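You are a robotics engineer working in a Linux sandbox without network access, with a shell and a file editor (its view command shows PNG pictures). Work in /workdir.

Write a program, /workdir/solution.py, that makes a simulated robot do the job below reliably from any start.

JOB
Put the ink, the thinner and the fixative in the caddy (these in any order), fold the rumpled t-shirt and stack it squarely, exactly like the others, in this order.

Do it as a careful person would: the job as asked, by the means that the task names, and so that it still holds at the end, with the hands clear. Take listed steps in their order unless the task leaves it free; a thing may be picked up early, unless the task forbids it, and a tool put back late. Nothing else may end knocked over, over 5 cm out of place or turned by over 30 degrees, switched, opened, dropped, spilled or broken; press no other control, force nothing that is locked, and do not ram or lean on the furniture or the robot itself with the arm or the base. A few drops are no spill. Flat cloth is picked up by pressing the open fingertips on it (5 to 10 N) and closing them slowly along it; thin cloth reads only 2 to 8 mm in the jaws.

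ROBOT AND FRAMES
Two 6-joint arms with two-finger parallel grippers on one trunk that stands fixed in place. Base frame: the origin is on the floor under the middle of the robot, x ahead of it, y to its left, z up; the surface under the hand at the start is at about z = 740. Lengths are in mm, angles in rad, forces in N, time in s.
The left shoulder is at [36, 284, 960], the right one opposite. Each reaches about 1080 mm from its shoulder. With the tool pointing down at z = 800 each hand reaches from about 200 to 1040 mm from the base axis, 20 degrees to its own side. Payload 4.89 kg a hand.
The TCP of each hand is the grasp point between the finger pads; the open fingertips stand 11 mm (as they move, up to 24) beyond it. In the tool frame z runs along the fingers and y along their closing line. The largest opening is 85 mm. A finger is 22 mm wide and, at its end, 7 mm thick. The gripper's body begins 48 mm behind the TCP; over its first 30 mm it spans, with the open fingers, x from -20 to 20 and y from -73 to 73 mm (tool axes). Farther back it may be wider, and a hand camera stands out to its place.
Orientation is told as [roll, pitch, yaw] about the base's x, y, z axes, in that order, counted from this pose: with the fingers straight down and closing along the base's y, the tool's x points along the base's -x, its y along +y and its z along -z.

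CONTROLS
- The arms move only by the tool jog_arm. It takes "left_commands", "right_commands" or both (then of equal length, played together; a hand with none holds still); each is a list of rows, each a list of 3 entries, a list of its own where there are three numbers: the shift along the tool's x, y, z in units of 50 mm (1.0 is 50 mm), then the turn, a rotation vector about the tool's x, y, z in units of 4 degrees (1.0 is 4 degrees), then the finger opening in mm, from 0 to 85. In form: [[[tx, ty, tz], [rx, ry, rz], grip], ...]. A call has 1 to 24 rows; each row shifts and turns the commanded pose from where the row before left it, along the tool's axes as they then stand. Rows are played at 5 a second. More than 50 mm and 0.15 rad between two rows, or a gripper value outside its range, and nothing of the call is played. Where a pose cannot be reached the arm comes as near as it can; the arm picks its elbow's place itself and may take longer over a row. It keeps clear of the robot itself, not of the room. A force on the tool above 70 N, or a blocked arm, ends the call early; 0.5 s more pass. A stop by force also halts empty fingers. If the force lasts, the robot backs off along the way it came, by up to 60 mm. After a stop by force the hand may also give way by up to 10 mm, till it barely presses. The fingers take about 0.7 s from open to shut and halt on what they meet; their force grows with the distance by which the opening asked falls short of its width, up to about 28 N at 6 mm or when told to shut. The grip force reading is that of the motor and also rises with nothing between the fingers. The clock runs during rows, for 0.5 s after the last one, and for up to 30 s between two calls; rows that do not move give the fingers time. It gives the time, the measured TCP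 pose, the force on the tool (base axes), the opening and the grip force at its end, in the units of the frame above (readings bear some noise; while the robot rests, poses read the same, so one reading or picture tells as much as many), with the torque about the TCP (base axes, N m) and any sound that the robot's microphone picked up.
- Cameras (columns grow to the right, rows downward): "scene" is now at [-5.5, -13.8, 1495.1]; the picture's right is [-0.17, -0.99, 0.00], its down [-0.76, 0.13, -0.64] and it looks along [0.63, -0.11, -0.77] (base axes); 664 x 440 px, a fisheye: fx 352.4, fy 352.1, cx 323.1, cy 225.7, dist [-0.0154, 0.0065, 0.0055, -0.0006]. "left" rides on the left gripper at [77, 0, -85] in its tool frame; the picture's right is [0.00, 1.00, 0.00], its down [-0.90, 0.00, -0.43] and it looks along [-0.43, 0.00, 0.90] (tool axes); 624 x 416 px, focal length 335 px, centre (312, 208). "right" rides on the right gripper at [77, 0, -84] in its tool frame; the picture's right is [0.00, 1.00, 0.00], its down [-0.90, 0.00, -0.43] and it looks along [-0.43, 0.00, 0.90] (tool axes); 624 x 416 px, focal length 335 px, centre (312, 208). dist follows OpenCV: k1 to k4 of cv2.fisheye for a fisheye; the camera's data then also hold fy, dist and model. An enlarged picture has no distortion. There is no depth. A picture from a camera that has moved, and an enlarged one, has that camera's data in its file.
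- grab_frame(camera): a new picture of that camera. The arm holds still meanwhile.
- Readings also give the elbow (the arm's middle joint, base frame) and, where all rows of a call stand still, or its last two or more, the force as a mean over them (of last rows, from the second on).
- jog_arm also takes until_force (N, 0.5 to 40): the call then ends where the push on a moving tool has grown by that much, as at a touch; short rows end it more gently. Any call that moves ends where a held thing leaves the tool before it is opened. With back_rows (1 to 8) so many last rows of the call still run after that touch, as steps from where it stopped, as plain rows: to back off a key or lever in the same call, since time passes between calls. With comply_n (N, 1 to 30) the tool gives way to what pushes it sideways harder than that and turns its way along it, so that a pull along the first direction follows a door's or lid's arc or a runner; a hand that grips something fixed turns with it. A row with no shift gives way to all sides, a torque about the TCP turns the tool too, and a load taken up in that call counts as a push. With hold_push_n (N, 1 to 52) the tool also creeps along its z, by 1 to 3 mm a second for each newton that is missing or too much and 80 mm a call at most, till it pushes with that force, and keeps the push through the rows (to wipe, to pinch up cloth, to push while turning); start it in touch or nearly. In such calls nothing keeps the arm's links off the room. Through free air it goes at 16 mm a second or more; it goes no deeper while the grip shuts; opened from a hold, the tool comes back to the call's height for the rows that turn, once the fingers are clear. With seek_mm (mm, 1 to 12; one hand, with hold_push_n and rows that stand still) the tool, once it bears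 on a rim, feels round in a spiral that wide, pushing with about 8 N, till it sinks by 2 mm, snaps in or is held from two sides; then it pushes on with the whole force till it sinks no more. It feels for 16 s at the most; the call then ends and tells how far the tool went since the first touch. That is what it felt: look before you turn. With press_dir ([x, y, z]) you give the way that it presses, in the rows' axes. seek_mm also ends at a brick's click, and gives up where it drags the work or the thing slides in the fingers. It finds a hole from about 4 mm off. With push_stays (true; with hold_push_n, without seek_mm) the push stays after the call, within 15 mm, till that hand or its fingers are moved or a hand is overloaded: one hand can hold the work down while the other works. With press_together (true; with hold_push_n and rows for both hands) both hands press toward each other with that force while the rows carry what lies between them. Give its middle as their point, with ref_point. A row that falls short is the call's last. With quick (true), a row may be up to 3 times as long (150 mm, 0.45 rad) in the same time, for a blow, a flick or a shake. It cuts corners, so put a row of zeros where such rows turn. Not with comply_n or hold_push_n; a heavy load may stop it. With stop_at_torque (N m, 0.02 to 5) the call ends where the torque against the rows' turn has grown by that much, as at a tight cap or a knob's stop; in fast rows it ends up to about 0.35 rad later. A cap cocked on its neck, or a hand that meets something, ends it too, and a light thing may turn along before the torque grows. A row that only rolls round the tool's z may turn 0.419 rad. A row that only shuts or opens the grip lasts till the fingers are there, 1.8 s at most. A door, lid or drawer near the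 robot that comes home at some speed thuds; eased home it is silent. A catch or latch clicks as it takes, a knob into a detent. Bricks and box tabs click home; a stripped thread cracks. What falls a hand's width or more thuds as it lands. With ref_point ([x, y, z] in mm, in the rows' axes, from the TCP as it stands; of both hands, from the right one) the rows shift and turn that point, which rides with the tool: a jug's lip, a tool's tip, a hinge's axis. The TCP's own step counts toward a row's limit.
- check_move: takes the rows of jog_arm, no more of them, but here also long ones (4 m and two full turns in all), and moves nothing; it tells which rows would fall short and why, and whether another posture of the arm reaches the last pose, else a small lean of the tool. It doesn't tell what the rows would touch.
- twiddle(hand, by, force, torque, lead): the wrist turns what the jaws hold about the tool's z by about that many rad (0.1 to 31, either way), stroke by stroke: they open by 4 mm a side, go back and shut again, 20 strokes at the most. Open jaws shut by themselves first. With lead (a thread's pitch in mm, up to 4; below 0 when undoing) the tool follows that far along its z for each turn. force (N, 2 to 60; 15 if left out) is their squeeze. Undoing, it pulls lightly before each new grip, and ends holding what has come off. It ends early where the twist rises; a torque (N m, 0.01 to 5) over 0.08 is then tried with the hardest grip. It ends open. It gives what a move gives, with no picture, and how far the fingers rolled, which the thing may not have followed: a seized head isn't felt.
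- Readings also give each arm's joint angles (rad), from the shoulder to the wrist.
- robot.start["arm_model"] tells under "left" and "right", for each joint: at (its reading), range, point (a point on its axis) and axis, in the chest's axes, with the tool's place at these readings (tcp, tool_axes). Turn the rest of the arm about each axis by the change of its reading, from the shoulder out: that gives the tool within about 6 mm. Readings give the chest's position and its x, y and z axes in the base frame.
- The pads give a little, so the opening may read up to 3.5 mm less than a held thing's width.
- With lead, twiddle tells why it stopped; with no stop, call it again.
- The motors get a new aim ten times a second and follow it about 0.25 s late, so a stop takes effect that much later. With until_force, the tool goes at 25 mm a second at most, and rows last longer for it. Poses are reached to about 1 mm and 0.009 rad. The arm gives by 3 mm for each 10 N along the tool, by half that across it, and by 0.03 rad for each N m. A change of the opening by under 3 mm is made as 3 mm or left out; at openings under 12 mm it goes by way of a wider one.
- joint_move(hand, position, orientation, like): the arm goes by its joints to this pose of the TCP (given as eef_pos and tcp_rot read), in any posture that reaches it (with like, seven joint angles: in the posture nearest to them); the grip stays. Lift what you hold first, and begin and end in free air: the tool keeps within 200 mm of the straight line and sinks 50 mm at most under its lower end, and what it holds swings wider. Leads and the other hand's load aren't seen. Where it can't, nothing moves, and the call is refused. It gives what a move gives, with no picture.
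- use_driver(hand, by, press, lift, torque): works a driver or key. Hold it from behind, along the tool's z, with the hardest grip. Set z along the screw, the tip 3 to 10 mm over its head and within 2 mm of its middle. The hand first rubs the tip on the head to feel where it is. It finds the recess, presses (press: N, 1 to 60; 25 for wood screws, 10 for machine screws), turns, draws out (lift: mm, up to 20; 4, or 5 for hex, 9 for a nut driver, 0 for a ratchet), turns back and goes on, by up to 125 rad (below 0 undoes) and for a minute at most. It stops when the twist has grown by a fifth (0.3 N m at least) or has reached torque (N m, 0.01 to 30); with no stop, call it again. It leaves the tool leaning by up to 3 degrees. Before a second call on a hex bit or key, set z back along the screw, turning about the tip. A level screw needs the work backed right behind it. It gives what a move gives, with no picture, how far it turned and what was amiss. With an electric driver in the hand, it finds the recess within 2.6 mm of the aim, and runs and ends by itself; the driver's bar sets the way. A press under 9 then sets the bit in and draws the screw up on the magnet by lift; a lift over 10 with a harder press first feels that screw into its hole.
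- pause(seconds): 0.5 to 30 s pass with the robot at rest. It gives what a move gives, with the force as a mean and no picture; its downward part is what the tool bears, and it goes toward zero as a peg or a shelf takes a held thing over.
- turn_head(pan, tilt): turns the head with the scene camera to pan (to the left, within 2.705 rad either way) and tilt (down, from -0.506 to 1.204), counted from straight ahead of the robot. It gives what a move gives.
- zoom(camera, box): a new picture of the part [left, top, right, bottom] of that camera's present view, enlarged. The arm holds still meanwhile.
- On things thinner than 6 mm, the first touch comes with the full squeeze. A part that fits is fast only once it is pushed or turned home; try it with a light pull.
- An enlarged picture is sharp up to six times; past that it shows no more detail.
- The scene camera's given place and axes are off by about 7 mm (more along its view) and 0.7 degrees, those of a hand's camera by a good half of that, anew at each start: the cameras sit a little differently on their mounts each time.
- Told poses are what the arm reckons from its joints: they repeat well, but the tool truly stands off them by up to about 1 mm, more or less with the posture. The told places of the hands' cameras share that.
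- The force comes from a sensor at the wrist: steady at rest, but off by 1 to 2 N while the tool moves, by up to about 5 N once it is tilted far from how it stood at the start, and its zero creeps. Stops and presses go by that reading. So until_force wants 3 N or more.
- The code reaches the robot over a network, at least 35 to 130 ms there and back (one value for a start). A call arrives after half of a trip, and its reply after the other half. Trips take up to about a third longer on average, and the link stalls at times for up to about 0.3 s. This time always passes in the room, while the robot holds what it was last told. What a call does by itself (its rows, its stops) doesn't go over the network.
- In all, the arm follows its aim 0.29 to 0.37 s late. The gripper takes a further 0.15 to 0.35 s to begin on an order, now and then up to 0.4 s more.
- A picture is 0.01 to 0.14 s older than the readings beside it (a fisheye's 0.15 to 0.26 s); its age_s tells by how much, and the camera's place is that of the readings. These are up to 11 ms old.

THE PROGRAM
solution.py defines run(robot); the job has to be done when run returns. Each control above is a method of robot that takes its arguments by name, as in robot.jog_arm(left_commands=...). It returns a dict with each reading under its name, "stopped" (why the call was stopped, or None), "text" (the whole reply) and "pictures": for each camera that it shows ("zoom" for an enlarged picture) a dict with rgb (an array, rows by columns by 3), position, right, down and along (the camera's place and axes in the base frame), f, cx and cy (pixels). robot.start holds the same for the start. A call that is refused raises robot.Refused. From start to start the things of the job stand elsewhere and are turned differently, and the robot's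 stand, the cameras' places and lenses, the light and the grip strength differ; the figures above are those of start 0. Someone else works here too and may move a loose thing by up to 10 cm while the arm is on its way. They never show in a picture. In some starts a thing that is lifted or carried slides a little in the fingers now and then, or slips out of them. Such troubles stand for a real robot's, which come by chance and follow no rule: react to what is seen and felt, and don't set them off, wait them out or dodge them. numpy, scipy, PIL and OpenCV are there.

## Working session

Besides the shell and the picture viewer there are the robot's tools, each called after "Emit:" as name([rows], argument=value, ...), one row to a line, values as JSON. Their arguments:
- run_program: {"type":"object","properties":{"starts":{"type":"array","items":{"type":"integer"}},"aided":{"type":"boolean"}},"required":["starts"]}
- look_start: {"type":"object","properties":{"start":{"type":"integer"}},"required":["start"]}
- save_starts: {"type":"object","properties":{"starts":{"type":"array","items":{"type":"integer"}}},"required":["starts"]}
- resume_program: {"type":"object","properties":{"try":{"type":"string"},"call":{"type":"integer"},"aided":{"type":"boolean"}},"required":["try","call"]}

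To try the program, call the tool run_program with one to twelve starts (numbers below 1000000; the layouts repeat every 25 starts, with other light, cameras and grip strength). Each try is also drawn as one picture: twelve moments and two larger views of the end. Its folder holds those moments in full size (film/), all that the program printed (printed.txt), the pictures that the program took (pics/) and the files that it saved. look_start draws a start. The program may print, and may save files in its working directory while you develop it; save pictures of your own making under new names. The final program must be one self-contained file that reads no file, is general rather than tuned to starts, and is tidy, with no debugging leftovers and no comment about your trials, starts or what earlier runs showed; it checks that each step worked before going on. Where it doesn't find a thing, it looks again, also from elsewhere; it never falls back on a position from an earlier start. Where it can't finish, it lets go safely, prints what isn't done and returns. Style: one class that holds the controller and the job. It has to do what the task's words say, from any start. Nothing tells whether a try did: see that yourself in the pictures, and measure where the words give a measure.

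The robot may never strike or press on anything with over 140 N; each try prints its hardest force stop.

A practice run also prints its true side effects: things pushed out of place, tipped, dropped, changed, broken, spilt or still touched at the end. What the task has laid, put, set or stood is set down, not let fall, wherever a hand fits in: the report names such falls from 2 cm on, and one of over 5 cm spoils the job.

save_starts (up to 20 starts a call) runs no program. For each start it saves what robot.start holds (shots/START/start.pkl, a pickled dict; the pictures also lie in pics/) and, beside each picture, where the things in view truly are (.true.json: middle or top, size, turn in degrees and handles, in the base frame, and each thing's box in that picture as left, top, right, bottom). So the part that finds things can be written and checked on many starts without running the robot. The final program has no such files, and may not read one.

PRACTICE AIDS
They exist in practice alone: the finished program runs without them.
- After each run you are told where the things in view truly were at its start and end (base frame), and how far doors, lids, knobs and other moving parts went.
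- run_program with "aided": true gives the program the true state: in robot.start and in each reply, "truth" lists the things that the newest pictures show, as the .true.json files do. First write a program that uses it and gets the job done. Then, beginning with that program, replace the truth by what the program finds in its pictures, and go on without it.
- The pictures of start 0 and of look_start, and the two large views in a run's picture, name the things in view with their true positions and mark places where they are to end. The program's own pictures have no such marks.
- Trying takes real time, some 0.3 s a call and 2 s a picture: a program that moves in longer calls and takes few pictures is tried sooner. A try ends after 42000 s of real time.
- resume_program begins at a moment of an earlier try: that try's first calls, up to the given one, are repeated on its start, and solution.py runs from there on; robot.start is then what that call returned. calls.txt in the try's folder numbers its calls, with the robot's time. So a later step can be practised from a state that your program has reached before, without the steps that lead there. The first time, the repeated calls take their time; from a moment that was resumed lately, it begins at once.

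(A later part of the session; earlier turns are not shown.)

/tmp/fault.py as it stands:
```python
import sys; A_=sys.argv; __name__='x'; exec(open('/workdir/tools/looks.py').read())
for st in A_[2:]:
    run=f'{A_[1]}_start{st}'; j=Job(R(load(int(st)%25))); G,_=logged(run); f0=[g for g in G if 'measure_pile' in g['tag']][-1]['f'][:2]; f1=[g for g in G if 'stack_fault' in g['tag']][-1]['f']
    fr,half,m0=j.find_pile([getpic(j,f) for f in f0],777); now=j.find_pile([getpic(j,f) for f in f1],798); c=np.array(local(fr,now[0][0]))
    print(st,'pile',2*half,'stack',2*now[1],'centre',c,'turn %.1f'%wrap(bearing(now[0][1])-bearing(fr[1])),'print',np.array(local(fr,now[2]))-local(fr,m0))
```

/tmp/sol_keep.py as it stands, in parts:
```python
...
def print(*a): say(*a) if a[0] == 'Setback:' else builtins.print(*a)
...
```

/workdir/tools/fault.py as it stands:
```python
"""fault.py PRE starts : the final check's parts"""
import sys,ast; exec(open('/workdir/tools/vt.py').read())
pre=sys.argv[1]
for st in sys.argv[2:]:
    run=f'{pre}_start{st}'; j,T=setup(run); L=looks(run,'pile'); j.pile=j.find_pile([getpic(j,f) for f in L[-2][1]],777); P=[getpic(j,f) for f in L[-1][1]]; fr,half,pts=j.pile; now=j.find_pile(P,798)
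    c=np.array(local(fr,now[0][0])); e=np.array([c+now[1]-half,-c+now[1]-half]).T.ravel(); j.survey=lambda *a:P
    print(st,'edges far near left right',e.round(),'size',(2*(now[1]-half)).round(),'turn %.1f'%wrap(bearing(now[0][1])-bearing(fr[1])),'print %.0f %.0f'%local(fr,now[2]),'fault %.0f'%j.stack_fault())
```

View /workdir/view/a.png

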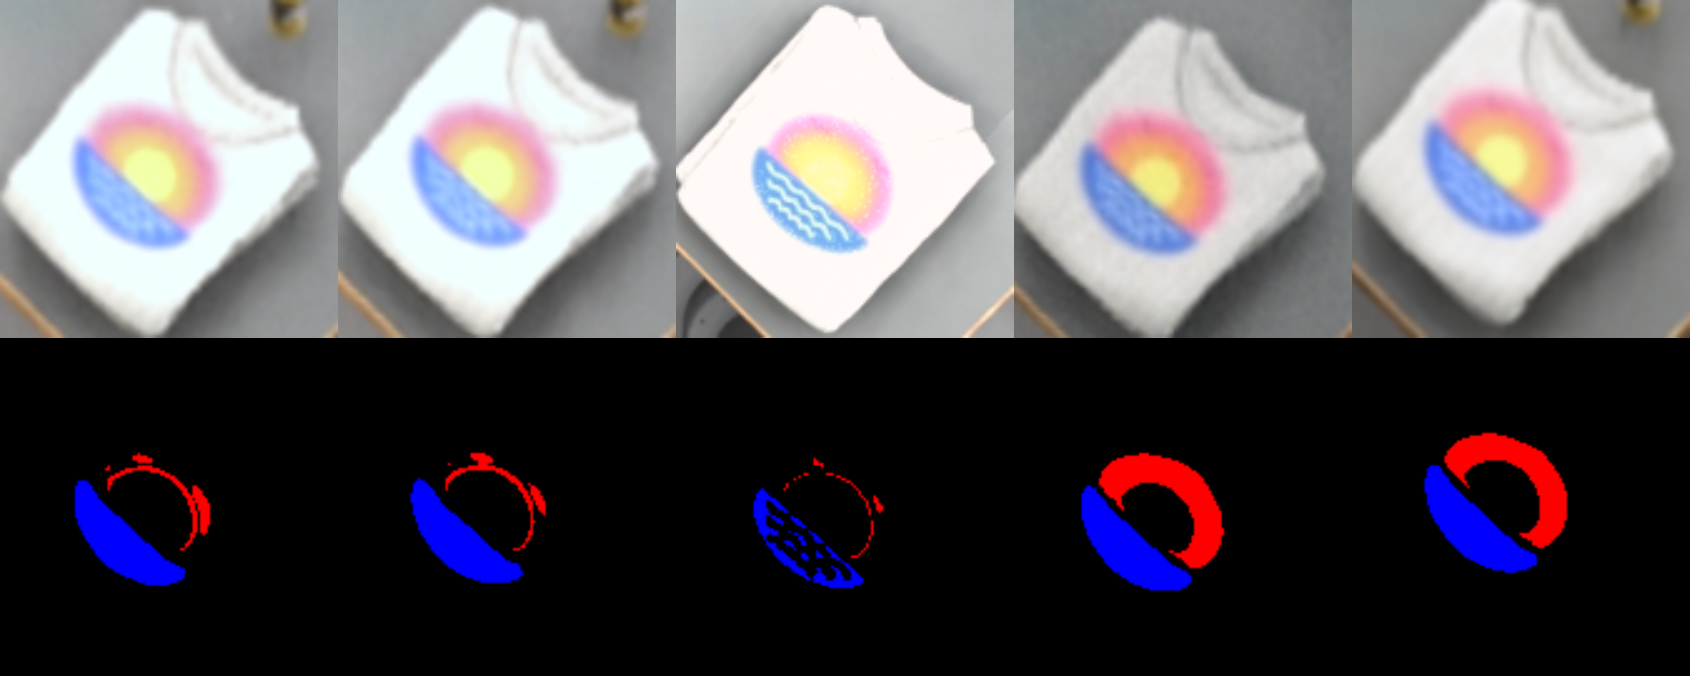

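```bash
cd /workdir && cat tools/fs.py | head -40; ls runs | tail -30; ls runs/024_start402 runs/024_start402/pics | head -30
```

```text
"""fs.py PRE OUT tags cols scale [starts]: sheet of the dev wrapper's snapshots"""
import sys,glob,cv2,numpy as np,re
pre,out,tags,cols,scale=sys.argv[1:6]; cols=int(cols); scale=float(scale)
runs=[f'/workdir/runs/{pre}_start{s}' for s in sys.argv[6:]] or sorted(glob.glob(f'/workdir/runs/{pre}_start*'))
ims=[]
for r in runs:
    v=open(r+'/log.txt').readline().split()[-1]
    for t in tags.split(','):
        F=sorted(glob.glob(f'{r}/[fp][0-9][0-9][0-9]_{t}.png'))
        for f in F[-1:]:
            im=cv2.imread(f); im=cv2.resize(im,None,fx=scale,fy=scale,interpolation=cv2.INTER_AREA if scale<1 else cv2.INTER_CUBIC); cv2.putText(im,r.split('start')[1]+' '+v,(3,14),0,.5,(0,255,255)); ims.append(im)
H,W=max(i.shape[0] for i in ims),max(i.shape[1] for i in ims)
ims=[cv2.copyMakeBorder(i,0,H-i.shape[0],0,W-i.shape[1],0) for i in ims]; ims+=[np.zeros_like(ims[0])]*(-len(ims)%cols)
cv2.imwrite(f'/workdir/view/{out}.png',np.vstack([np.hstack(ims[i:i+cols]) for i in range(0,len(ims),cols)]))
023_start330
023_start336
023_start346
023_start348
023_start352
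023_start355
023_start371
024_start377
024_start380
024_start386
024_start390
024_start396
024_start398
024_start402
024_start405
024_start421
024_start427
024_start446
024_start452
sol_011.py
sol_014.py
sol_016.py
sol_017.py
sol_018.py
sol_019.py
sol_020.py
sol_021.py
sol_022.py
sol_023.py
sol_024.py
runs/024_start402:
calls.txt
film
film.png
log.txt
pics
printed.txt
solution.py

runs/024_start402/pics:
000_left.json
000_left.png
000_right.json
000_right.png
000_scene.json
000_scene.png
003_scene.json
003_scene.png
005_right.json
005_right.png
008_right.json
008_right.png
023_scene.json
023_scene.png
025_right.json
025_right.png
028_right.json
028_right.png
043_scene.json
043_scene.png
```

```bash
cd /workdir && cat > /tmp/expo.py <<'E'
import glob,cv2,numpy as np
rows=[]
D=sorted(glob.glob('/workdir/runs/0[12]*_start*'))+sorted(glob.glob('/workdir/shots/*'))
seen=set()
for d in D:
    st=int(d.split('start')[-1]) if 'start' in d else int(d.split('/')[-1])
    if st in seen: continue
    r=[]
    for cam in ('scene','left','right'):
        im=cv2.imread(f'{d}/pics/000_{cam}.png')
        if im is None: break
        im=np.float32(im[:,:,::-1]); im=im if cam=='scene' else im[:230]
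        s=im.reshape(-1,3)+1; cast=np.median(s/s.mean(1,keepdims=True),0)
        r+=[np.median(im.max(2)),np.percentile(im.min(2),99),cast.max(),cast.min()]
    else: rows.append([st]+r); seen.add(st)
rows=np.array(rows); np.set_printoptions(suppress=True,precision=2,linewidth=200)
print(len(rows)); print(np.percentile(rows,[0,2,10,50,90,98,100],axis=0))
for st in (402,427,377,452): print(rows[rows[:,0]==st])
print(rows[np.argsort(-rows[:,1])[:8]]); print(rows[np.argsort(rows[:,1])[:5]])
E
python3 /tmp/expo.py; cat /tmp/hem2.py | head -30
```

```text
109
[[   0.    102.    148.      1.      0.88   78.     99.      1.      0.91   85.    108.      1.01    0.9 ]
 [   2.16  107.16  171.8     1.01    0.92  100.16  104.64    1.01    0.92   88.    115.      1.01    0.91]
 [  10.8   116.    196.6     1.01    0.94  109.8   126.      1.01    0.94   96.    125.6     1.01    0.94]
 [ 305.    135.    228.      1.02    0.97  137.    180.      1.02    0.97  112.    176.      1.03    0.97]
 [1014.4   156.4   250.2     1.05    0.99  157.2   231.2     1.05    0.99  136.2   229.8     1.04    0.99]
 [1051.36  179.    254.      1.07    0.99  168.84  247.88    1.07    0.99  149.    248.      1.07    0.99]
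 [1102.    189.    254.      1.11    1.    212.    255.      1.07    1.    164.    255.      1.08    1.  ]]
[[402.   152.   233.     1.01   0.99 212.   255.     1.02   0.96 121.   145.     1.02   0.97]]
[[427.   167.   246.     1.06   0.95 145.   217.     1.01   0.99 146.   181.     1.01   1.  ]]
[[377.   148.   229.     1.03   0.95 141.   228.     1.03   0.95 118.   153.     1.03   0.95]]
[[452.   179.   250.     1.03   0.98 143.   208.     1.02   0.98 110.   200.     1.02   0.96]]
[[277.   189.   235.     1.04   0.97 135.   186.     1.01   0.99  98.   174.     1.02   0.97]
 [ 12.   185.   254.     1.01   0.99 147.   217.     1.02   0.97 126.   155.     1.01   0.97]
 [452.   179.   250.     1.03   0.98 143.   208.     1.02   0.98 110.   200.     1.02   0.96]
 [283.   179.   254.     1.07   0.91 168.   162.     1.04   0.94 117.   137.     1.05   0.93]
 [219.   170.   239.     1.03   0.95 154.   239.     1.02   0.98 126.   143.     1.02   0.96]
 [ 27.   170.   238.     1.01   0.99 151.   235.     1.01   0.99 149.   166.     1.02   0.98]
 [427.   167.   246.     1.06   0.95 145.   217.     1.01   0.99 146.   181.     1.01   1.  ]
 [298.   162.   235.     1.11   0.88 151.   224.     1.04   0.93 134.   224.     1.06   0.92]]
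[[1003.    102.    148.      1.01    0.97  104.    104.      1.05    0.94   88.    130.      1.05    0.94]
 [  25.    106.    180.      1.02    0.97  105.    123.      1.03    0.97   88.    161.      1.03    0.97]
 [ 286.    107.    197.      1.03    0.97  109.    119.      1.01    0.99   94.    121.      1.03    0.96]
 [ 320.    108.    170.      1.03    0.95  100.    100.      1.03    0.94  103.    176.      1.03    0.95]
 [   6.    109.    198.      1.02    0.98  107.    190.      1.04    0.94  100.    167.      1.02    0.96]]
exec(open('/workdir/tools/vt.py').read())
def setup2(run):
    st=int(run.split('start')[1]); j=Job(R(load(st%25)))
    p=[getpic(j,runpics(run,'overview')[0][1])]; pile=j.find_pile(p,TABLE+35)
    j.boxes['pile']=pile[0],pile[1]+8,TABLE+45; j.find_table(p); j.boxes.update(j.find_caddy(p))
    P=[getpic(j,f) for n,f in runpics(run,'measure_pile')[:2]]
    j.pile=pile=j.find_pile(P,777); j.boxes['pile']=pile[0],pile[1]+8,TABLE+45; j.find_table(P)
    del j.where
    return j
if __name__=='__main__':
  ims=[]
  for run,fr in (('023_start327',(np.array([612.,170]),way(-10.))),('023_start352',(np.array([640.,288]),way(-25.))),('023_start346',(np.array([585.,105]),way(-8.)))):
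    j=setup2(run); print(run,j.table,j.boxes)
    corners=np.array([[438,63],[432,-63.]])
    def why(o):
        t,room=j.choose([o]); F={h:[j.fit(h,p) for p in t[h]] for h in t}; B={h:[j.body(h,p) for p in [j.backed(F[h][0]),*F[h],j.backed(F[h][-1])]] for h in t}
        return round(room),'gap',[round(j.gap(a,b)) for a,b in zip(*B.values())],'head',[min(round(j.headroom(b)) for b in B[h]) for h in t],'lean',[round(max(length(p[3:5]) for p in F[h])) for h in t],'yaw',[(round(t[h][0][5]),round(t[h][-1][5])) for h in t]
    st,ln=corners.T; starts={h:place(fr,*c) for h,c in zip(SIDE,corners)}; goals={h:place(fr,46,c[1]) for h,c in zip(SIDE,corners)}
    for sp in (14,22,30):
        for roll in ROLLS: print(' ',sp,roll,*why(j.tracks(j.arcs(starts,goals,29,roll),sp)))
    im=np.zeros(GRID.shape[:2]+(3,),np.uint8); im[j.on_table()]=70
    for h,c in (('left',(255,120,120)),('right',(120,255,120))):
        for r in (760,860,960): cv2.circle(im,px(BASE[h]),int(r/CELL),c,1)
    for P,c in ((boxpts(j.boxes['pile']),(255,255,255)),(boxpts(j.boxes['caddy']),(80,120,255))): cv2.fillPoly(im,[np.int32([px(p) for p in P])],c)
    poly(im,[place(fr,a,b) for a,b in ((0,88),(445,88),(445,-88),(0,-88))],(255,255,0))
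    ims.append(crop(im,100,1350,-720,850,0.75,run))
  sheet('a',ims,3)[ WARN:0@0.018] global loadsave.cpp:275 findDecoder imread_('/workdir/runs/010_start50/pics/000_scene.png'): can't open/read file: check file path/integrity
[ WARN:0@0.019] global loadsave.cpp:275 findDecoder imread_('/workdir/runs/010_start52/pics/000_scene.png'): can't open/read file: check file path/integrity
[ WARN:0@0.019] global loadsave.cpp:275 findDecoder imread_('/workdir/runs/010_start55/pics/000_scene.png'): can't open/read file: check file path/integrity
[ WARN:0@0.019] global loadsave.cpp:275 findDecoder imread_('/workdir/runs/010_start56/pics/000_scene.png'): can't open/read file: check file path/integrity
[ WARN:0@0.019] global loadsave.cpp:275 findDecoder imread_('/workdir/runs/010_start57/pics/000_scene.png'): can't open/read file: check file path/integrity
[ WARN:0@0.019] global loadsave.cpp:275 findDecoder imread_('/workdir/runs/010_start59/pics/000_scene.png'): can't open/read file: check file path/integrity
[ WARN:0@0.019] global loadsave.cpp:275 findDecoder imread_('/workdir/runs/010_start61/pics/000_scene.png'): can't open/read file: check file path/integrity
[ WARN:0@0.019] global loadsave.cpp:275 findDecoder imread_('/workdir/runs/010_start63/pics/000_scene.png'): can't open/read file: check file path/integrity
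[ WARN:0@0.019] global loadsave.cpp:275 findDecoder imread_('/workdir/runs/010_start66/pics/000_scene.png'): can't open/read file: check file path/integrity
[ WARN:0@0.019] global loadsave.cpp:275 findDecoder imread_('/workdir/runs/010_start68/pics/000_scene.png'): can't open/read file: check file path/integrity
[ WARN:0@0.019] global loadsave.cpp:275 findDecoder imread_('/workdir/runs/010_start70/pics/000_scene.png'): can't open/read file: check file path/integrity
[ WARN:0@0.019] global loadsave.cpp:275 findDecoder imread_('/workdir/runs/010_start73/pics/000_scene.png'): can't open/read file: check file path/integrity
[ WARN:0@0.019] global loadsave.cpp:275 findDecoder imread_('/workdir/runs/011_start75/pics/000_scene.png'): can't open/read file: check file path/integrity
[ WARN:0@0.019] global loadsave.cpp:275 findDecoder imread_('/workdir/runs/011_start76/pics/000_scene.png'): can't open/read file: check file path/integrity
[ WARN:0@0.019] global loadsave.cpp:275 findDecoder imread_('/workdir/runs/011_start78/pics/000_scene.png'): can't open/read file: check file path/integrity
[ WARN:0@0.019] global loadsave.cpp:275 findDecoder imread_('/workdir/runs/011_start79/pics/000_scene.png'): can't open/read file: check file path/integrity
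[ WARN:0@0.019] global loadsave.cpp:275 findDecoder imread_('/workdir/runs/011_start81/pics/000_scene.png'): can't open/read file: check file path/integrity
[ WARN:0@0.019] global loadsave.cpp:275 findDecoder imread_('/workdir/runs/011_start82/pics/000_scene.png'): can't open/read file: check file path/integrity
[ WARN:0@0.019] global loadsave.cpp:275 findDecoder imread_('/workdir/runs/011_start84/pics/000_scene.png'): can't open/read file: check file path/integrity
[ WARN:0@0.019] global loadsave.cpp:275 findDecoder imread_('/workdir/runs/011_start85/pics/000_scene.png'): can't open/read file: check file path/integrity
[ WARN:0@0.019] global loadsave.cpp:275 findDecoder imread_('/workdir/runs/011_start88/pics/000_scene.png'): can't open/read file: check file path/integrity
[ WARN:0@0.019] global loadsave.cpp:275 findDecoder imread_('/workdir/runs/011_start91/pics/000_scene.png'): can't open/read file: check file path/integrity
[ WARN:0@0.019] global loadsave.cpp:275 findDecoder imread_('/workdir/runs/011_start97/pics/000_scene.png'): can't open/read file: check file path/integrity
[ WARN:0@0.019] global loadsave.cpp:275 findDecoder imread_('/workdir/runs/011_start98/pics/000_scene.png'): can't open/read file: check file path/integrity
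[ WARN:0@0.019] global loadsave.cpp:275 findDecoder imread_('/workdir/runs/012_start76/pics/000_scene.png'): can't open/read file: check file path/integrity
[ WARN:0@0.019] global loadsave.cpp:275 findDecoder imread_('/workdir/runs/013_start75/pics/000_scene.png'): can't open/read file: check file path/integrity
[ WARN:0@0.019] global loadsave.cpp:275 findDecoder imread_('/workdir/runs/013_start76/pics/000_scene.png'): can't open/read file: check file path/integrity
[ WARN:0@0.019] global loadsave.cpp:275 findDecoder imread_('/workdir/runs/013_start78/pics/000_scene.png'): can't open/read file: check file path/integrity
[ WARN:0@0.019] global loadsave.cpp:275 findDecoder imread_('/workdir/runs/013_start79/pics/000_scene.png'): can't open/read file: check file path/integrity
[ WARN:0@0.020] global loadsave.cpp:275 findDecoder imread_('/workdir/runs/013_start81/pics/000_scene.png'): can't open/read file: check file path/integrity
[ WARN:0@0.020] global loadsave.cpp:275 findDecoder imread_('/workdir/runs/013_start82/pics/000_scene.png'): can't open/read file: check file path/integrity
[ WARN:0@0.020] global loadsave.cpp:275 findDecoder imread_('/workdir/runs/014_start100/pics/000_scene.png'): can't open/read file: check file path/integrity
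[ WARN:0@0.020] global loadsave.cpp:275 findDecoder imread_('/workdir/runs/014_start101/pics/000_scene.png'): can't open/read file: check file path/integrity
[ WARN:0@0.020] global loadsave.cpp:275 findDecoder imread_('/workdir/runs/014_start105/pics/000_scene.png'): can't open/read file: check file path/integrity
[ WARN:0@0.020] global loadsave.cpp:275 findDecoder imread_('/workdir/runs/014_start106/pics/000_scene.png'): can't open/read file: check file path/integrity
[ WARN:0@0.020] global loadsave.cpp:275 findDecoder imread_('/workdir/runs/014_start107/pics/000_scene.png'): can't open/read file: check file path/integrity
[ WARN:0@0.020] global loadsave.cpp:275 findDecoder imread_('/workdir/runs/014_start110/pics/000_scene.png'): can't open/read file: check file path/integrity
[ WARN:0@0.020] global loadsave.cpp:275 findDecoder imread_('/workdir/runs/014_start111/pics/000_scene.png'): can't open/read file: check file path/integrity
[ WARN:0@0.020] global loadsave.cpp:275 findDecoder imread_('/workdir/runs/014_start113/pics/000_scene.png'): can't open/read file: check file path/integrity
[ WARN:0@0.020] global loadsave.cpp:275 findDecoder imread_('/workdir/runs/014_start118/pics/000_scene.png'): can't open/read file: check file path/integrity
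[ WARN:0@0.020] global loadsave.cpp:275 findDecoder imread_('/workdir/runs/014_start121/pics/000_scene.png'): can't open/read file: check file path/integrity
[ WARN:0@0.020] global loadsave.cpp:275 findDecoder imread_('/workdir/runs/014_start122/pics/000_scene.png'): can't open/read file: check file path/integrity
[ WARN:0@0.020] global loadsave.cpp:275 findDecoder imread_('/workdir/runs/014_start123/pics/000_scene.png'): can't open/read file: check file path/integrity
[ WARN:0@0.020] global loadsave.cpp:275 findDecoder imread_('/workdir/runs/015_start125/pics/000_scene.png'): can't open/read file: check file path/integrity
[ WARN:0@0.020] global loadsave.cpp:275 findDecoder imread_('/workdir/runs/015_start126/pics/000_scene.png'): can't open/read file: check file path/integrity
[ WARN:0@0.020] global loadsave.cpp:275 findDecoder imread_('/workdir/runs/015_start127/pics/000_scene.png'): can't open/read file: check file path/integrity
[ WARN:0@0.020] global loadsave.cpp:275 findDecoder imread_('/workdir/runs/015_start128/pics/000_scene.png'): can't open/read file: check file path/integrity
[ WARN:0@0.020] global loadsave.cpp:275 findDecoder imread_('/workdir/runs/015_start130/pics/000_scene.png'): can't open/read file: check file path/integrity
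[ WARN:0@0.020] global loadsave.cpp:275 findDecoder imread_('/workdir/runs/015_start131/pics/000_scene.png'): can't open/read file: check file path/integrity
[ WARN:0@0.020] global loadsave.cpp:275 findDecoder imread_('/workdir/runs/015_start132/pics/000_scene.png'): can't open/read file: check file path/integrity
[ WARN:0@0.020] global loadsave.cpp:275 findDecoder imread_('/workdir/runs/015_start134/pics/000_scene.png'): can't open/read file: check file path/integrity
[ WARN:0@0.020] global loadsave.cpp:275 findDecoder imread_('/workdir/runs/015_start138/pics/000_scene.png'): can't open/read file: check file path/integrity
[ WARN:0@0.020] global loadsave.cpp:275 findDecoder imread_('/workdir/runs/015_start141/pics/000_scene.png'): can't open/read file: check file path/integrity
[ WARN:0@0.020] global loadsave.cpp:275 findDecoder imread_('/workdir/runs/015_start145/pics/000_scene.png'): can't open/read file: check file path/integrity
[ WARN:0@0.020] global loadsave.cpp:275 findDecoder imread_('/workdir/runs/015_start148/pics/000_scene.png'): can't open/read file: check file path/integrity
[ WARN:0@0.020] global loadsave.cpp:275 findDecoder imread_('/workdir/runs/016_start150/pics/000_scene.png'): can't open/read file: check file path/integrity
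[ WARN:0@0.020] global loadsave.cpp:275 findDecoder imread_('/workdir/runs/016_start152/pics/000_scene.png'): can't open/read file: check file path/integrity
[ WARN:0@0.020] global loadsave.cpp:275 findDecoder imread_('/workdir/runs/016_start155/pics/000_scene.png'): can't open/read file: check file path/integrity
[ WARN:0@0.020] global loadsave.cpp:275 findDecoder imread_('/workdir/runs/016_start157/pics/000_scene.png'): can't open/read file: check file path/integrity
[ WARN:0@0.020] global loadsave.cpp:275 findDecoder imread_('/workdir/runs/016_start160/pics/000_scene.png'): can't open/read file: check file path/integrity
[ WARN:0@0.020] global loadsave.cpp:275 findDecoder imread_('/workdir/runs/016_start161/pics/000_scene.png'): can't open/read file: check file path/integrity
[ WARN:0@0.020] global loadsave.cpp:275 findDecoder imread_('/workdir/runs/016_start163/pics/000_scene.png'): can't open/read file: check file path/integrity
[ WARN:0@0.020] global loadsave.cpp:275 findDecoder imread_('/workdir/runs/016_start166/pics/000_scene.png'): can't open/read file: check file path/integrity
[ WARN:0@0.020] global loadsave.cpp:275 findDecoder imread_('/workdir/runs/016_start168/pics/000_scene.png'): can't open/read file: check file path/integrity
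[ WARN:0@0.020] global loadsave.cpp:275 findDecoder imread_('/workdir/runs/016_start171/pics/000_scene.png'): can't open/read file: check file path/integrity
[ WARN:0@0.020] global loadsave.cpp:275 findDecoder imread_('/workdir/runs/016_start172/pics/000_scene.png'): can't open/read file: check file path/integrity
[ WARN:0@0.020] global loadsave.cpp:275 findDecoder imread_('/workdir/runs/016_start173/pics/000_scene.png'): can't open/read file: check file path/integrity
[ WARN:0@0.020] global loadsave.cpp:275 findDecoder imread_('/workdir/runs/017_start177/pics/000_scene.png'): can't open/read file: check file path/integrity
[ WARN:0@0.020] global loadsave.cpp:275 findDecoder imread_('/workdir/runs/017_start179/pics/000_scene.png'): can't open/read file: check file path/integrity
[ WARN:0@0.020] global loadsave.cpp:275 findDecoder imread_('/workdir/runs/017_start180/pics/000_scene.png'): can't open/read file: check file path/integrity
[ WARN:0@0.020] global loadsave.cpp:275 findDecoder imread_('/workdir/runs/017_start182/pics/000_scene.png'): can't open/read file: check file path/integrity
[ WARN:0@0.020] global loadsave.cpp:275 findDecoder imread_('/workdir/runs/017_start184/pics/000_scene.png'): can't open/read file: check file path/integrity
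[ WARN:0@0.021] global loadsave.cpp:275 findDecoder imread_('/workdir/runs/017_start186/pics/000_scene.png'): can't open/read file: check file path/integrity
[ WARN:0@0.021] global loadsave.cpp:275 findDecoder imread_('/workdir/runs/017_start189/pics/000_scene.png'): can't open/read file: check file path/integrity
[ WARN:0@0.021] global loadsave.cpp:275 findDecoder imread_('/workdir/runs/017_start193/pics/000_scene.png'): can't open/read file: check file path/integrity
[ WARN:0@0.021] global loadsave.cpp:275 findDecoder imread_('/workdir/runs/017_start194/pics/000_scene.png'): can't open/read file: check file path/integrity
[ WARN:0@0.021] global loadsave.cpp:275 findDecoder imread_('/workdir/runs/017_start196/pics/000_scene.png'): can't open/read file: check file path/integrity
[ WARN:0@0.021] global loadsave.cpp:275 findDecoder imread_('/workdir/runs/017_start198/pics/000_scene.png'): can't open/read file: check file path/integrity
[ WARN:0@0.021] global loadsave.cpp:275 findDecoder imread_('/workdir/runs/017_start199/pics/000_scene.png'): can't open/read file: check file path/integrity
[ WARN:0@0.021] global loadsave.cpp:275 findDecoder imread_('/workdir/runs/018_start200/pics/000_scene.png'): can't open/read file: check file path/integrity
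[ WARN:0@0.021] global loadsave.cpp:275 findDecoder imread_('/workdir/runs/018_start201/pics/000_scene.png'): can't open/read file: check file path/integrity
[ WARN:0@0.021] global loadsave.cpp:275 findDecoder imread_('/workdir/runs/018_start203/pics/000_scene.png'): can't open/read file: check file path/integrity
[ WARN:0@0.021] global loadsave.cpp:275 findDecoder imread_('/workdir/runs/018_start205/pics/000_scene.png'): can't open/read file: check file path/integrity
[ WARN:0@0.021] global loadsave.cpp:275 findDecoder imread_('/workdir/runs/018_start206/pics/000_scene.png'): can't open/read file: check file path/integrity
[ WARN:0@0.021] global loadsave.cpp:275 findDecoder imread_('/workdir/runs/018_start208/pics/000_scene.png'): can't open/read file: check file path/integrity
[ WARN:0@0.021] global loadsave.cpp:275 findDecoder imread_('/workdir/runs/018_start210/pics/000_scene.png'): can't open/read file: check file path/integrity
[ WARN:0@0.021] global loadsave.cpp:275 findDecoder imread_('/workdir/runs/018_start212/pics/000_scene.png'): can't open/read file: check file path/integrity
[ WARN:0@0.021] global loadsave.cpp:275 findDecoder imread_('/workdir/runs/018_start215/pics/000_scene.png'): can't open/read file: check file path/integrity
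[ WARN:0@0.021] global loadsave.cpp:275 findDecoder imread_('/workdir/runs/018_start217/pics/000_scene.png'): can't open/read file: check file path/integrity
[ WARN:0@0.021] global loadsave.cpp:275 findDecoder imread_('/workdir/runs/018_start219/pics/000_scene.png'): can't open/read file: check file path/integrity
[ WARN:0@0.021] global loadsave.cpp:275 findDecoder imread_('/workdir/runs/018_start221/pics/000_scene.png'): can't open/read file: check file path/integrity
[ WARN:0@0.021] global loadsave.cpp:275 findDecoder imread_('/workdir/runs/019_start227/pics/000_scene.png'): can't open/read file: check file path/integrity
[ WARN:0@0.021] global loadsave.cpp:275 findDecoder imread_('/workdir/runs/019_start229/pics/000_scene.png'): can't open/read file: check file path/integrity
[ WARN:0@0.021] global loadsave.cpp:275 findDecoder imread_('/workdir/runs/019_start232/pics/000_scene.png'): can't open/read file: check file path/integrity
[ WARN:0@0.021] global loadsave.cpp:275 findDecoder imread_('/workdir/runs/019_start234/pics/000_scene.png'): can't open/read file: check file path/integrity
[ WARN:0@0.021] global loadsave.cpp:275 findDecoder imread_('/workdir/runs/019_start236/pics/000_scene.png'): can't open/read file: check file path/integrity
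[ WARN:0@0.021] global loadsave.cpp:275 findDecoder imread_('/workdir/runs/019_start238/pics/000_scene.png'): can't open/read file: check file path/integrity
[ WARN:0@0.021] global loadsave.cpp:275 findDecoder imread_('/workdir/runs/019_start239/pics/000_scene.png'): can't open/read file: check file path/integrity
[ WARN:0@0.021] global loadsave.cpp:275 findDecoder imread_('/workdir/runs/019_start241/pics/000_scene.png'): can't open/read file: check file path/integrity
[ WARN:0@0.021] global loadsave.cpp:275 findDecoder imread_('/workdir/runs/019_start243/pics/000_scene.png'): can't open/read file: check file path/integrity
[ WARN:0@0.021] global loadsave.cpp:275 findDecoder imread_('/workdir/runs/019_start245/pics/000_scene.png'): can't open/read file: check file path/integrity
[ WARN:0@0.022] global loadsave.cpp:275 findDecoder imread_('/workdir/runs/019_start247/pics/000_scene.png'): can't open/read file: check file path/integrity
[ WARN:0@0.022] global loadsave.cpp:275 findDecoder imread_('/workdir/runs/019_start248/pics/000_scene.png'): can't open/read file: check file path/integrity
[ WARN:0@0.022] global loadsave.cpp:275 findDecoder imread_('/workdir/runs/020_start250/pics/000_scene.png'): can't open/read file: check file path/integrity
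[ WARN:0@0.022] global loadsave.cpp:275 findDecoder imread_('/workdir/runs/020_start252/pics/000_scene.png'): can't open/read file: check file path/integrity
[ WARN:0@0.022] global loadsave.cpp:275 findDecoder imread_('/workdir/runs/020_start253/pics/000_scene.png'): can't open/read file: check file path/integrity
[ WARN:0@0.022] global loadsave.cpp:275 findDecoder imread_('/workdir/runs/020_start255/pics/000_scene.png'): can't open/read file: check file path/integrity
[ WARN:0@0.022] global loadsave.cpp:275 findDecoder imread_('/workdir/runs/020_start257/pics/000_scene.png'): can't open/read file: check file path/integrity
[ WARN:0@0.022] global loadsave.cpp:275 findDecoder imread_('/workdir/runs/020_start260/pics/000_scene.png'): can't open/read file: check file path/integrity
[ WARN:0@0.022] global loadsave.cpp:275 findDecoder imread_('/workdir/runs/020_start263/pics/000_scene.png'): can't open/read file: check file path/integrity
[ WARN:0@0.022] global loadsave.cpp:275 findDecoder imread_('/workdir/runs/020_start265/pics/000_scene.png'): can't open/read file: check file path/integrity
[ WARN:0@0.022] global loadsave.cpp:275 findDecoder imread_('/workdir/runs/020_start270/pics/000_scene.png'): can't open/read file: check file path/integrity
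[ WARN:0@0.022] global loadsave.cpp:275 findDecoder imread_('/workdir/runs/020_start271/pics/000_scene.png'): can't open/read file: check file path/integrity
[ WARN:0@0.022] global loadsave.cpp:275 findDecoder imread_('/workdir/runs/020_start272/pics/000_scene.png'): can't open/read file: check file path/integrity
[ WARN:0@0.022] global loadsave.cpp:275 findDecoder imread_('/workdir/runs/020_start274/pics/000_scene.png'): can't open/read file: check file path/integrity
```

```bash
cd /workdir && python3 tools/fs.py 024 b stack 5 1.1; python3 /tmp/fault.py 024 377 380 386 390 396 398 405 421 446 452 2>&1 | tail -30
```

```text
377 pile [211.8 181. ] stack [215.5 210.7] centre [3.  3.5] turn 0.6 print [12.1 -1.3]
380 pile [212.8 175. ] stack [235.8 171.7] centre [-9.7  3.8] turn 0.1 print [6.8 7.9]
386 pile [204. 172.] stack [218. 174.] centre [-7.  5.] turn 0.0 print [ 6.2 11.1]
390 pile [204.8 173.7] stack [214.5 176.6] centre [-0.1  1.6] turn -4.6 print [ 9.8 17.8]
396 pile [215.  173.9] stack [220.6 189.5] centre [ 4.2 -7.8] turn 0.0 print [ 9.3 -0.4]
398 pile [212.1 173.9] stack [225.2 178.2] centre [-3.  -7.3] turn -1.5 print [11.4 -0.4]
405 pile [211.  174.5] stack [236. 182.] centre [-11.4  -4.8] turn 1.8 print [  3.9 -18.4]
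421 pile [214.9 172.9] stack [210.7 178.2] centre [15.2 -7.2] turn -1.3 print [11.3  8. ]
446 pile [215.  173.9] stack [219.1 186. ] centre [1.4 3.9] turn 1.1 print [1.3 2.3]
452 pile [211.1 181.2] stack [225.2 193.2] centre [-14.9  -1. ] turn -1.8 print [-36.1  -8.7]
```

View /workdir/view/b.png

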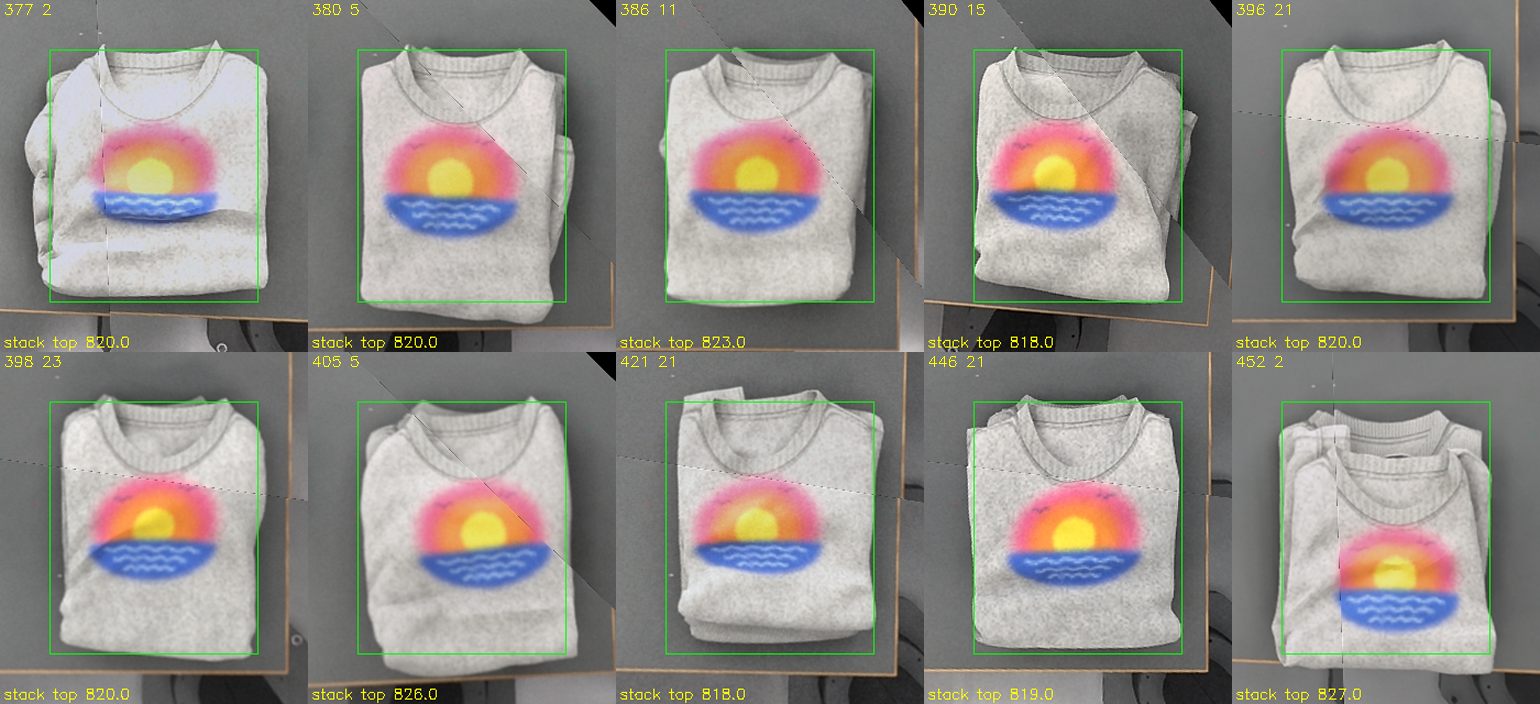

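```bash
cd /workdir && cat tools/dev.py | head -80; grep -v ' PIC \| jog \|JOG' runs/024_start452/log.txt | cut -c1-170 | tail -60
```

```text
# ---- development wrapper (logging only)
import inspect, time, traceback, builtins
np.set_printoptions(suppress=True, precision=1, linewidth=250)
LOG = open("log.txt", "w"); T0 = time.time(); CLOCK_CAP, REAL_CAP, ONLY = 900, 8000, None
def say(*a): builtins.print(*a, file=LOG, flush=True)
class Cut(BaseException): pass
SKIP = {"move", "play", "call", "run", "<module>", "fingers", "fold_and_stack", "stow_bottles", "<dictcomp>", "<genexpr>", "wrapped", "f"}
def stack():
    f = inspect.currentframe(); names = []
    while f:
        if f.f_code.co_filename == stack.__code__.co_filename and f.f_code.co_name not in SKIP | {"stack"} - ({"stack"} if "self" in f.f_locals else set()): names.append(f.f_code.co_name)
        f = f.f_back
    names = names[::-1]
    return "/".join(n for i, n in enumerate(names) if i == 0 or names[i - 1] != n)
class Proxy:
    def __init__(s, robot): s.r, s.start, s.Refused, s.n, s.job, s.clock, s.last, s.npic = robot, robot.start, robot.Refused, 0, None, 0, None, 0
    def __getattr__(s, name):
        def call(**k):
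            if s.clock > CLOCK_CAP or time.time() - T0 > REAL_CAP: raise Cut()
            s.n += 1
            try: r = getattr(s.r, name)(**k)
            except s.Refused as e: say(s.n, "REFUSED", name, e); raise
            s.clock = r.get("clock", s.clock)
            if "left_eef_pos" in r and name == "jog_arm":
                keep, s.job.state = s.job.state, r; t = ""
                for h in SIDE:
                    if h + "_commands" in k:
                        t += " | %s %s F%s w%.1f g%.0f" % (h[0], s.job.where(h)[:6].round().astype(int), np.round(r[h + "_contact_force"], 1), r[h + "_gripper_width"], r[h + "_grasp_force"])
                gap = s.job.clearance({h: s.job.where(h) for h in SIDE}); s.job.state = keep
                rows = len(next(v for key, v in k.items() if key.endswith("commands")))
                say(s.n, "t=%.1f r=%d" % (s.clock, time.time() - T0), stack(), "n%d" % rows, t, "gap%d" % gap if gap < 60 else "", "STOP " + r["stopped"] if r.get("stopped") else "", "SOUND " + str(r["sound"]) if r.get("sound") else "", *[l for l in r["text"].split("\n") if "out of reach" in l])
            elif r.get("pictures"):
                s.npic += 1
                o = [o for o in r.get("truth") or [] if o["name"].startswith("painted")]
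                d = {key: o[0].get(key) for key in ("own_corners", "neck", "top_z", "lies_open", "centre", "size", "yaw")} if o else None
                if ONLY: say("   truth", [(o["name"], np.round(o["centre"]), o.get("yaw"), o.get("size")) for o in r.get("truth") or [] if o["name"] in BOTTLE_HUES and "centre" in o])
                say(s.n, "t=%.1f" % s.clock, stack(), "PIC", s.npic, k.get("camera"), str(d).replace(".0", "") if d and d != s.last else ""); s.last = d or s.last; s.shirt = o[0] if o else getattr(s, "__dict__").get("shirt")
            return r
        return call
class Dev(Job):
    def fine(s, tag, frame, a0, a1, z, marks=()):
        a, b = np.arange(a0, a1, 1.0), np.arange(-140, 140, 1.0)
        Q = place(frame, a[:, None, None], b[None, :, None]); Q = np.dstack([Q, np.full(Q.shape[:2], z)]); im = np.zeros(Q.shape, np.float32); best = np.full(Q.shape[:2], 1e9)
        for p in s.seen:
            c, r, _ = s.project(p, Q); ok = cv2.remap(p["free"], c, r, cv2.INTER_NEAREST) > 0; d = np.where(ok, length(Q[..., :2] - p["position"][:2]), 1e9); t = d < best
            im[t] = cv2.remap(np.float32(p["rgb"]), c, r, cv2.INTER_CUBIC)[t]; best = np.minimum(best, d)
        im = np.ascontiguousarray(np.uint8(np.clip(im * 215 / np.percentile(im, 95), 0, 255)))
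        for m in marks: u, v = local(frame, m); cv2.circle(im, (int(v + 140), int(u - a0)), 3, (255, 0, 0), -1)
        if tag.startswith("stack"): cv2.rectangle(im, (int(140 - 94.5), int(-114.5 - a0)), (int(140 + 94.5), int(114.5 - a0)), (0, 255, 0))
        im = np.ascontiguousarray(im[::-1, ::-1]); top = (s.robot.__dict__.get("shirt") or {}).get("top_z")
        cv2.putText(im, "%s top %s" % (tag, top), (3, im.shape[0] - 5), 0, .45, (255, 255, 0)); cv2.imwrite("f%03d_%s.png" % (s.robot.n, tag), im[:, :, ::-1])
    def peek(s, tag):
        ims = [s.robot.grab_frame(camera=h)["pictures"][h]["rgb"] for h in SIDE]
        cv2.imwrite("p%03d_%s.png" % (s.robot.n, tag), np.hstack(ims)[:, :, ::-1])
    def survey(s, *a, **k): s.seen = Job.survey(s, *a, **k); return s.seen
    phase = None
    def fold_hem(s, frame):
        s.fine("strip", frame, -25, 480, TABLE + 10); s.phase = "hem"
        s.goals = ()
        try: r = Job.fold_hem(s, frame)
        finally: s.phase = None; s.fine("packet", frame, -40, 280, TABLE + 20, s.goals)
        say("   packet", np.ptp(local(r, s.cloth)[0]), [s.edges(r, a) for a in (40, 110, 180)]); return r
    def draw_closer(s, frame, shift):
        r = frame
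        try: r = Job.draw_closer(s, frame, shift)
        finally: s.fine("slid", r, -25, 480, TABLE + 10); say("   drawn", shift, frame, r)
        return r
    def stack(s, frame):
        s.phase = "stack"
        try: Job.stack(s, frame)
        finally: s.phase = None
    def pinch(s, poses, opening, press):
        Job.pinch(s, poses, opening, press); say("   widths", s.phase, {h: s.width(h) for h in poses})
        if s.phase: pass
    def let_go(s, hands, opening=32):
        if s.phase == "hem": s.goals = [s.where(h)[:2] for h in SIDE]
        if not s.phase: return Job.let_go(s, hands, opening)
        Job.let_go(s, hands, opening)
   collar_lane -6.0
   demand the collar is off the middle 6 22
   end_corners [[430.8  71.4] [406.  -67.7]]
   room 60 {'left': (array([705., 259., 740.,   0.,   0., -25.,   0.]), array([664., 278., 740.,   0.,   0., -25.,   0.]))}
339 t=691.7 r=4146 fold_hem/draw_closer/travel n11  | l [706 259 870   0   0 -25] F[-0.1 -0.4  0. ] w36.0 g0 | r [ 430 -450 1080    0    0   60] F[-0.8 -0.4 -0.5] w50.4 g
340 t=693.2 r=4154 fold_hem/draw_closer n4  | l [705 260 741   0   0 -25] F[ 0.1 -0.2  0.7] w36.0 g1   
341 t=694.7 r=4182 fold_hem/draw_closer n4  | l [705 260 741   0   0 -25] F[-1.4 -0.5  6.9] w36.0 g0   
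342 t=696.3 r=4209 fold_hem/draw_closer n4  | l [666 278 740   0   0 -25] F[ 2.6 -1.9  5.7] w36.0 g1   
343 t=697.6 r=4222 fold_hem/draw_closer/look_at_shirt/survey/travel n3  | l [665 278 868   0   0 -25] F[ 0.1 -0.5 -0.4] w36.0 g0   
344 t=700.6 r=4225 fold_hem/draw_closer/look_at_shirt/survey/travel n11  | l [ 893  415 1080    3    0 -106] F[ 0.3 -0.7  0.3] w60.1 g0 | r [ 430 -450 1080    0    0   60
346 t=702.4 r=4227 fold_hem/draw_closer/look_at_shirt/survey/travel n5  | l [ 841  232 1079    0    0 -106] F[-0.1 -0.8 -0.2] w60.1 g0 | r [ 430 -450 1080    0    0   60]
348 t=704.3 r=4229 fold_hem/draw_closer/look_at_shirt/survey/travel n5  | l [ 788   50 1082    0    0 -106] F[-0.2 -0.5 -0.1] w60.1 g0 | r [ 430 -450 1080    0    0   60]
   demand the strip is not as wide as the pile 15 24
   demand the sides aren't folded straight 106 122.0
   collar_lane -6.0
   demand the collar is off the middle 6 22
   drawn [-40.8  18.9] (array([672.6, 274.1]), array([ 0.9, -0.4])) (array([638.3, 289.9]), array([ 0.9, -0.4]))
   end_corners [[435.   67.1] [412.9 -66.3]]
   end_corners [[435.   67.1] [412.9 -66.3]]
   room 29 {'left': (array([1055.,  169.,  740.,  -13.,  -18.,  -50.,    0.]), array([703., 333., 776.,  24., -35., -35.,   0.])), 'right': (array([978.,  57., 740.,  13.
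350 t=712.9 r=4239 fold_hem/grasp/travel n16  | l [996 223 871  25 -23 -50] F[ 0.8 -0.5 -0.5] w36.0 g0 | r [918   1 871  24  22  50] F[ 1.6 -0.8 -0.5] w36.4 g0   
351 t=714.4 r=4251 fold_hem/grasp/pinch n4  | l [1054  169  757   24  -22  -50] F[ 1.2 -0.3  0.4] w36.0 g0 | r [978  57 757  24  22  50] F[ 1.5 -0.4  0.1] w36.4 g0   
352 t=716.4 r=4285 fold_hem/grasp/pinch n6  | l [1058  164  751   24  -22  -50] F[-0.7  0.4  5.7] w36.4 g1 | r [983  61 752  24  22  50] F[-0.4 -2.4  5.9] w36.8 g0   
353 t=722.1 r=4425 fold_hem/grasp/pinch n1  | l [1060  164  751   25  -22  -50] F[-1.6  0.2  8.2] w3.2 g17 | r [984  63 752  24  22  51] F[-0.3  0.   7.9] w4.0 g45   
354 t=723.1 r=4448 fold_hem/grasp/pinch n1  | l [1060  164  757   26  -22  -50] F[ 0.7 -0.5 -0.1] w2.9 g17 | r [984  61 758  26  22  50] F[ 1.4 -0.5 -0.8] w4.0 g45   
   widths hem {'left': 2.9, 'right': 4.0}
355 t=727.8 r=4565 fold_hem/carry n20  | l [703 334 776  24 -36 -36] F[ 1.7 -1.3  0. ] w2.9 g16 | r [656 208 778  39   6  74] F[ 1.2 -1.1  0.6] w4.0 g45   
356 t=729.6 r=4600 fold_hem/let_go n1  | l [703 334 776  24 -36 -36] F[ 1.6 -1.6  0.1] w50.1 g0 | r [656 208 778  39   6  74] F[ 0.8 -1.8  0.3] w50.4 g0   
357 t=731.0 r=4625 fold_hem/let_go n3  | l [654 407 869  24 -36 -36] F[ 1.1 -1.4 -0.5] w50.1 g0 | r [581 196 870  39   6  75] F[ 1.  -1.3  0. ] w50.4 g0   
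358 t=735.1 r=4628 fold_hem/look_at_shirt/survey/travel n16  | l [ 762  312 1081    0    0 -105] F[ 0.2 -1.1 -0.6] w60.1 g0 | r [ 430 -450 1079    0    0   60] F[-0.8 -0.
360 t=736.8 r=4630 fold_hem/look_at_shirt/survey/travel n4  | l [ 723  167 1081    0    0 -105] F[-0.1 -0.7 -0.2] w60.1 g0 | r [ 430 -450 1080    0    0   60] F[-0.3 -0.6
   demand the packet is not as long as the pile 27 23
   demand the hem isn't folded straight 104 119.0
   packet 251.06788057628606 [array([-90.3,  85.9]), array([-99.8,  96.1]), array([-102.2,  101.8])]
   end_corners [[215.5  78.8] [227.9 -78. ]]
362 t=739.1 r=4633 stack/measure_pile/survey/travel n5  | l [ 559   89 1082    0    0 -130] F[ 0.5 -0.9 -0.1] w60.1 g0 | r [ 430 -450 1080    0    0   60] F[-1.  -1.1 -0.
364 t=740.8 r=4634 stack/measure_pile/survey/travel n4  | l [ 463  -25 1082    0    0 -131] F[ 0.9 -0.5 -0.1] w60.1 g0 | r [ 430 -450 1080    0    0   60] F[-0.9 -0.7 -0.
366 t=745.0 r=4638 stack/overview/travel n14  | l [ 429  560 1079    0    0  -60] F[ 0.5 -1.1  0.1] w60.1 g0 | r [ 430 -450 1080    0    0   60] F[-1.1 -0.4  0. ] w50.4 g
   room 44 {'left': (array([ 842.,  275.,  740.,   -8.,  -16., -117.,    0.]), array([ 508.,  146.,  808.,  -12.,  -13., -133.,    0.])), 'right': (array([771., 135., 740
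369 t=749.9 r=4642 stack/grasp/travel n15  | l [ 861  315  869   -8  -16 -117] F[ 0.4 -1.  -0.3] w50.1 g0 | r [749  99 868   8  16  63] F[ 0.  -1.  -0.5] w50.4 g0   
370 t=751.5 r=4653 stack/grasp/pinch n4  | l [ 843  275  754   -8  -16 -117] F[ 0.8 -0.9  0.4] w50.1 g0 | r [772 135 754   8  16  63] F[ 0.2 -1.2  0.1] w50.4 g0   
371 t=753.4 r=4698 stack/grasp/pinch n6  | l [ 842  272  744   -8  -16 -117] F[1.1 0.8 5.3] w50.4 g1 | r [773 138 747   8  16  63] F[-0.5 -2.7  5.3] w50.8 g1   
372 t=759.1 r=4878 stack/grasp/pinch n1  | l [ 841  272  746   -8  -16 -117] F[-0.7 -1.5  8.2] w8.1 g12 | r [773 138 750   8  17  63] F[-0.5  0.9  7.7] w8.1 g37   
373 t=760.1 r=4908 stack/grasp/pinch n1  | l [ 841  272  755   -8  -16 -117] F[ 0.7 -1.9  0. ] w7.5 g10 | r [772 137 757   8  16  63] F[ 0.8 -0.3 -0.2] w8.1 g37   
   widths stack {'left': 7.5, 'right': 8.1}
374 t=764.2 r=5016 stack/carry n17  | l [ 697  -31 1049  -12  -13 -133] F[-0.2 -2.  -0.3] w7.5 g10 | r [ 589 -145 1048   12   13   47] F[ 1.   0.1 -0.6] w7.5 g36   
375 t=767.8 r=5105 stack/lay_squarely/carry n14  | l [ 509  146  808  -12  -13 -132] F[ 0.9 -2.3 -0.1] w7.5 g10 | r [403  32 808  12  13  47] F[ 1.9 -0.3 -0.3] w7.5 g37  
   collar_offset None
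377 t=769.5 r=5162 stack/lay_squarely/landing/carry n3  | l [ 508  145  808  -27  -29 -133] F[-0.6 -5.1 -0.2] w7.5 g10 | r [404  31 808  27  29  47] F[ 4.4  1.4 -0.5] w7.
   collar_offset None
379 t=771.2 r=5216 stack/lay_squarely/landing/carry n3  | l [ 509  147  808  -12  -14 -132] F[ 0.  -2.2  0. ] w7.5 g10 | r [402  31 807  13  14  47] F[ 0.7 -0.1  0. ] w7.
380 t=772.8 r=5253 stack/brush_off/carry n4  | l [ 508  147  808   10  -34 -132] F[ 0.6 -1.7 -0.1] w7.5 g9 | r [402  31 807  35  -7  47] F[ 0.2 -0.5  1. ] w7.5 g35   
381 t=774.3 r=5272 stack/brush_off n1  | l [ 509  147  808   10  -34 -132] F[ 1.1 -1.2  0.1] w44.5 g0 | r [402  31 806  34  -7  47] F[ 0.  -1.4  0.8] w44.5 g0   
382 t=775.7 r=5283 stack/brush_off n3  | l [ 479  174  808   10  -34 -132] F[ 1.1 -1.2  0. ] w44.5 g0 | r [372  58 808  35  -6  47] F[ 0.5 -2.2  0.7] w44.5 g0   
383 t=777.0 r=5289 stack/brush_off/let_go n2  | l [ 467  217  871   10  -34 -132] F[ 1.4 -1.2 -0.6] w44.5 g0 | r [328  66 869  35  -6  47] F[ 0.  -1.6  0.3] w44.5 g0   
384 t=780.4 r=5291 stack_fault/survey/travel n13  | l [ 561   89 1080    0    0 -131] F[ 0.3 -0.9 -1.2] w60.5 g0 | r [ 432 -448 1082    0    0   60] F[-0.8 -0.1 -0.2] w44
386 t=782.0 r=5293 stack_fault/survey/travel n4  | l [ 464  -26 1082    0    0 -131] F[ 0.7 -0.2 -0.2] w60.5 g0 | r [ 431 -450 1080    0    0   60] F[-0.6 -0.5  0.1] w44.
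388 t=786.0 r=5296 find_things/overview/travel n14  | l [ 427  559 1079    0    0  -60] F[ 0.2 -1.1 -0.4] w60.5 g0 | r [ 431 -450 1080    0    0   60] F[-0.8 -0.7  0.1] w
391 t=790.2 r=5300 measure_caddy/survey/travel n9  | l [ 430  560 1080    0    0  -60] F[-0.1 -1.  -0.3] w60.5 g0 | r [ 735 -212 1049    0    0  108] F[-0.8 -0.4 -0.2] w6
393 t=793.1 r=5302 travel n9  | l [ 430  560 1080    0    0  -60] F[ 0.3 -0.8 -0.6] w36.4 g0 | r [ 428 -449 1078    0    0   60] F[-0.3 -0.7  0.8] w36.4 g0   
```

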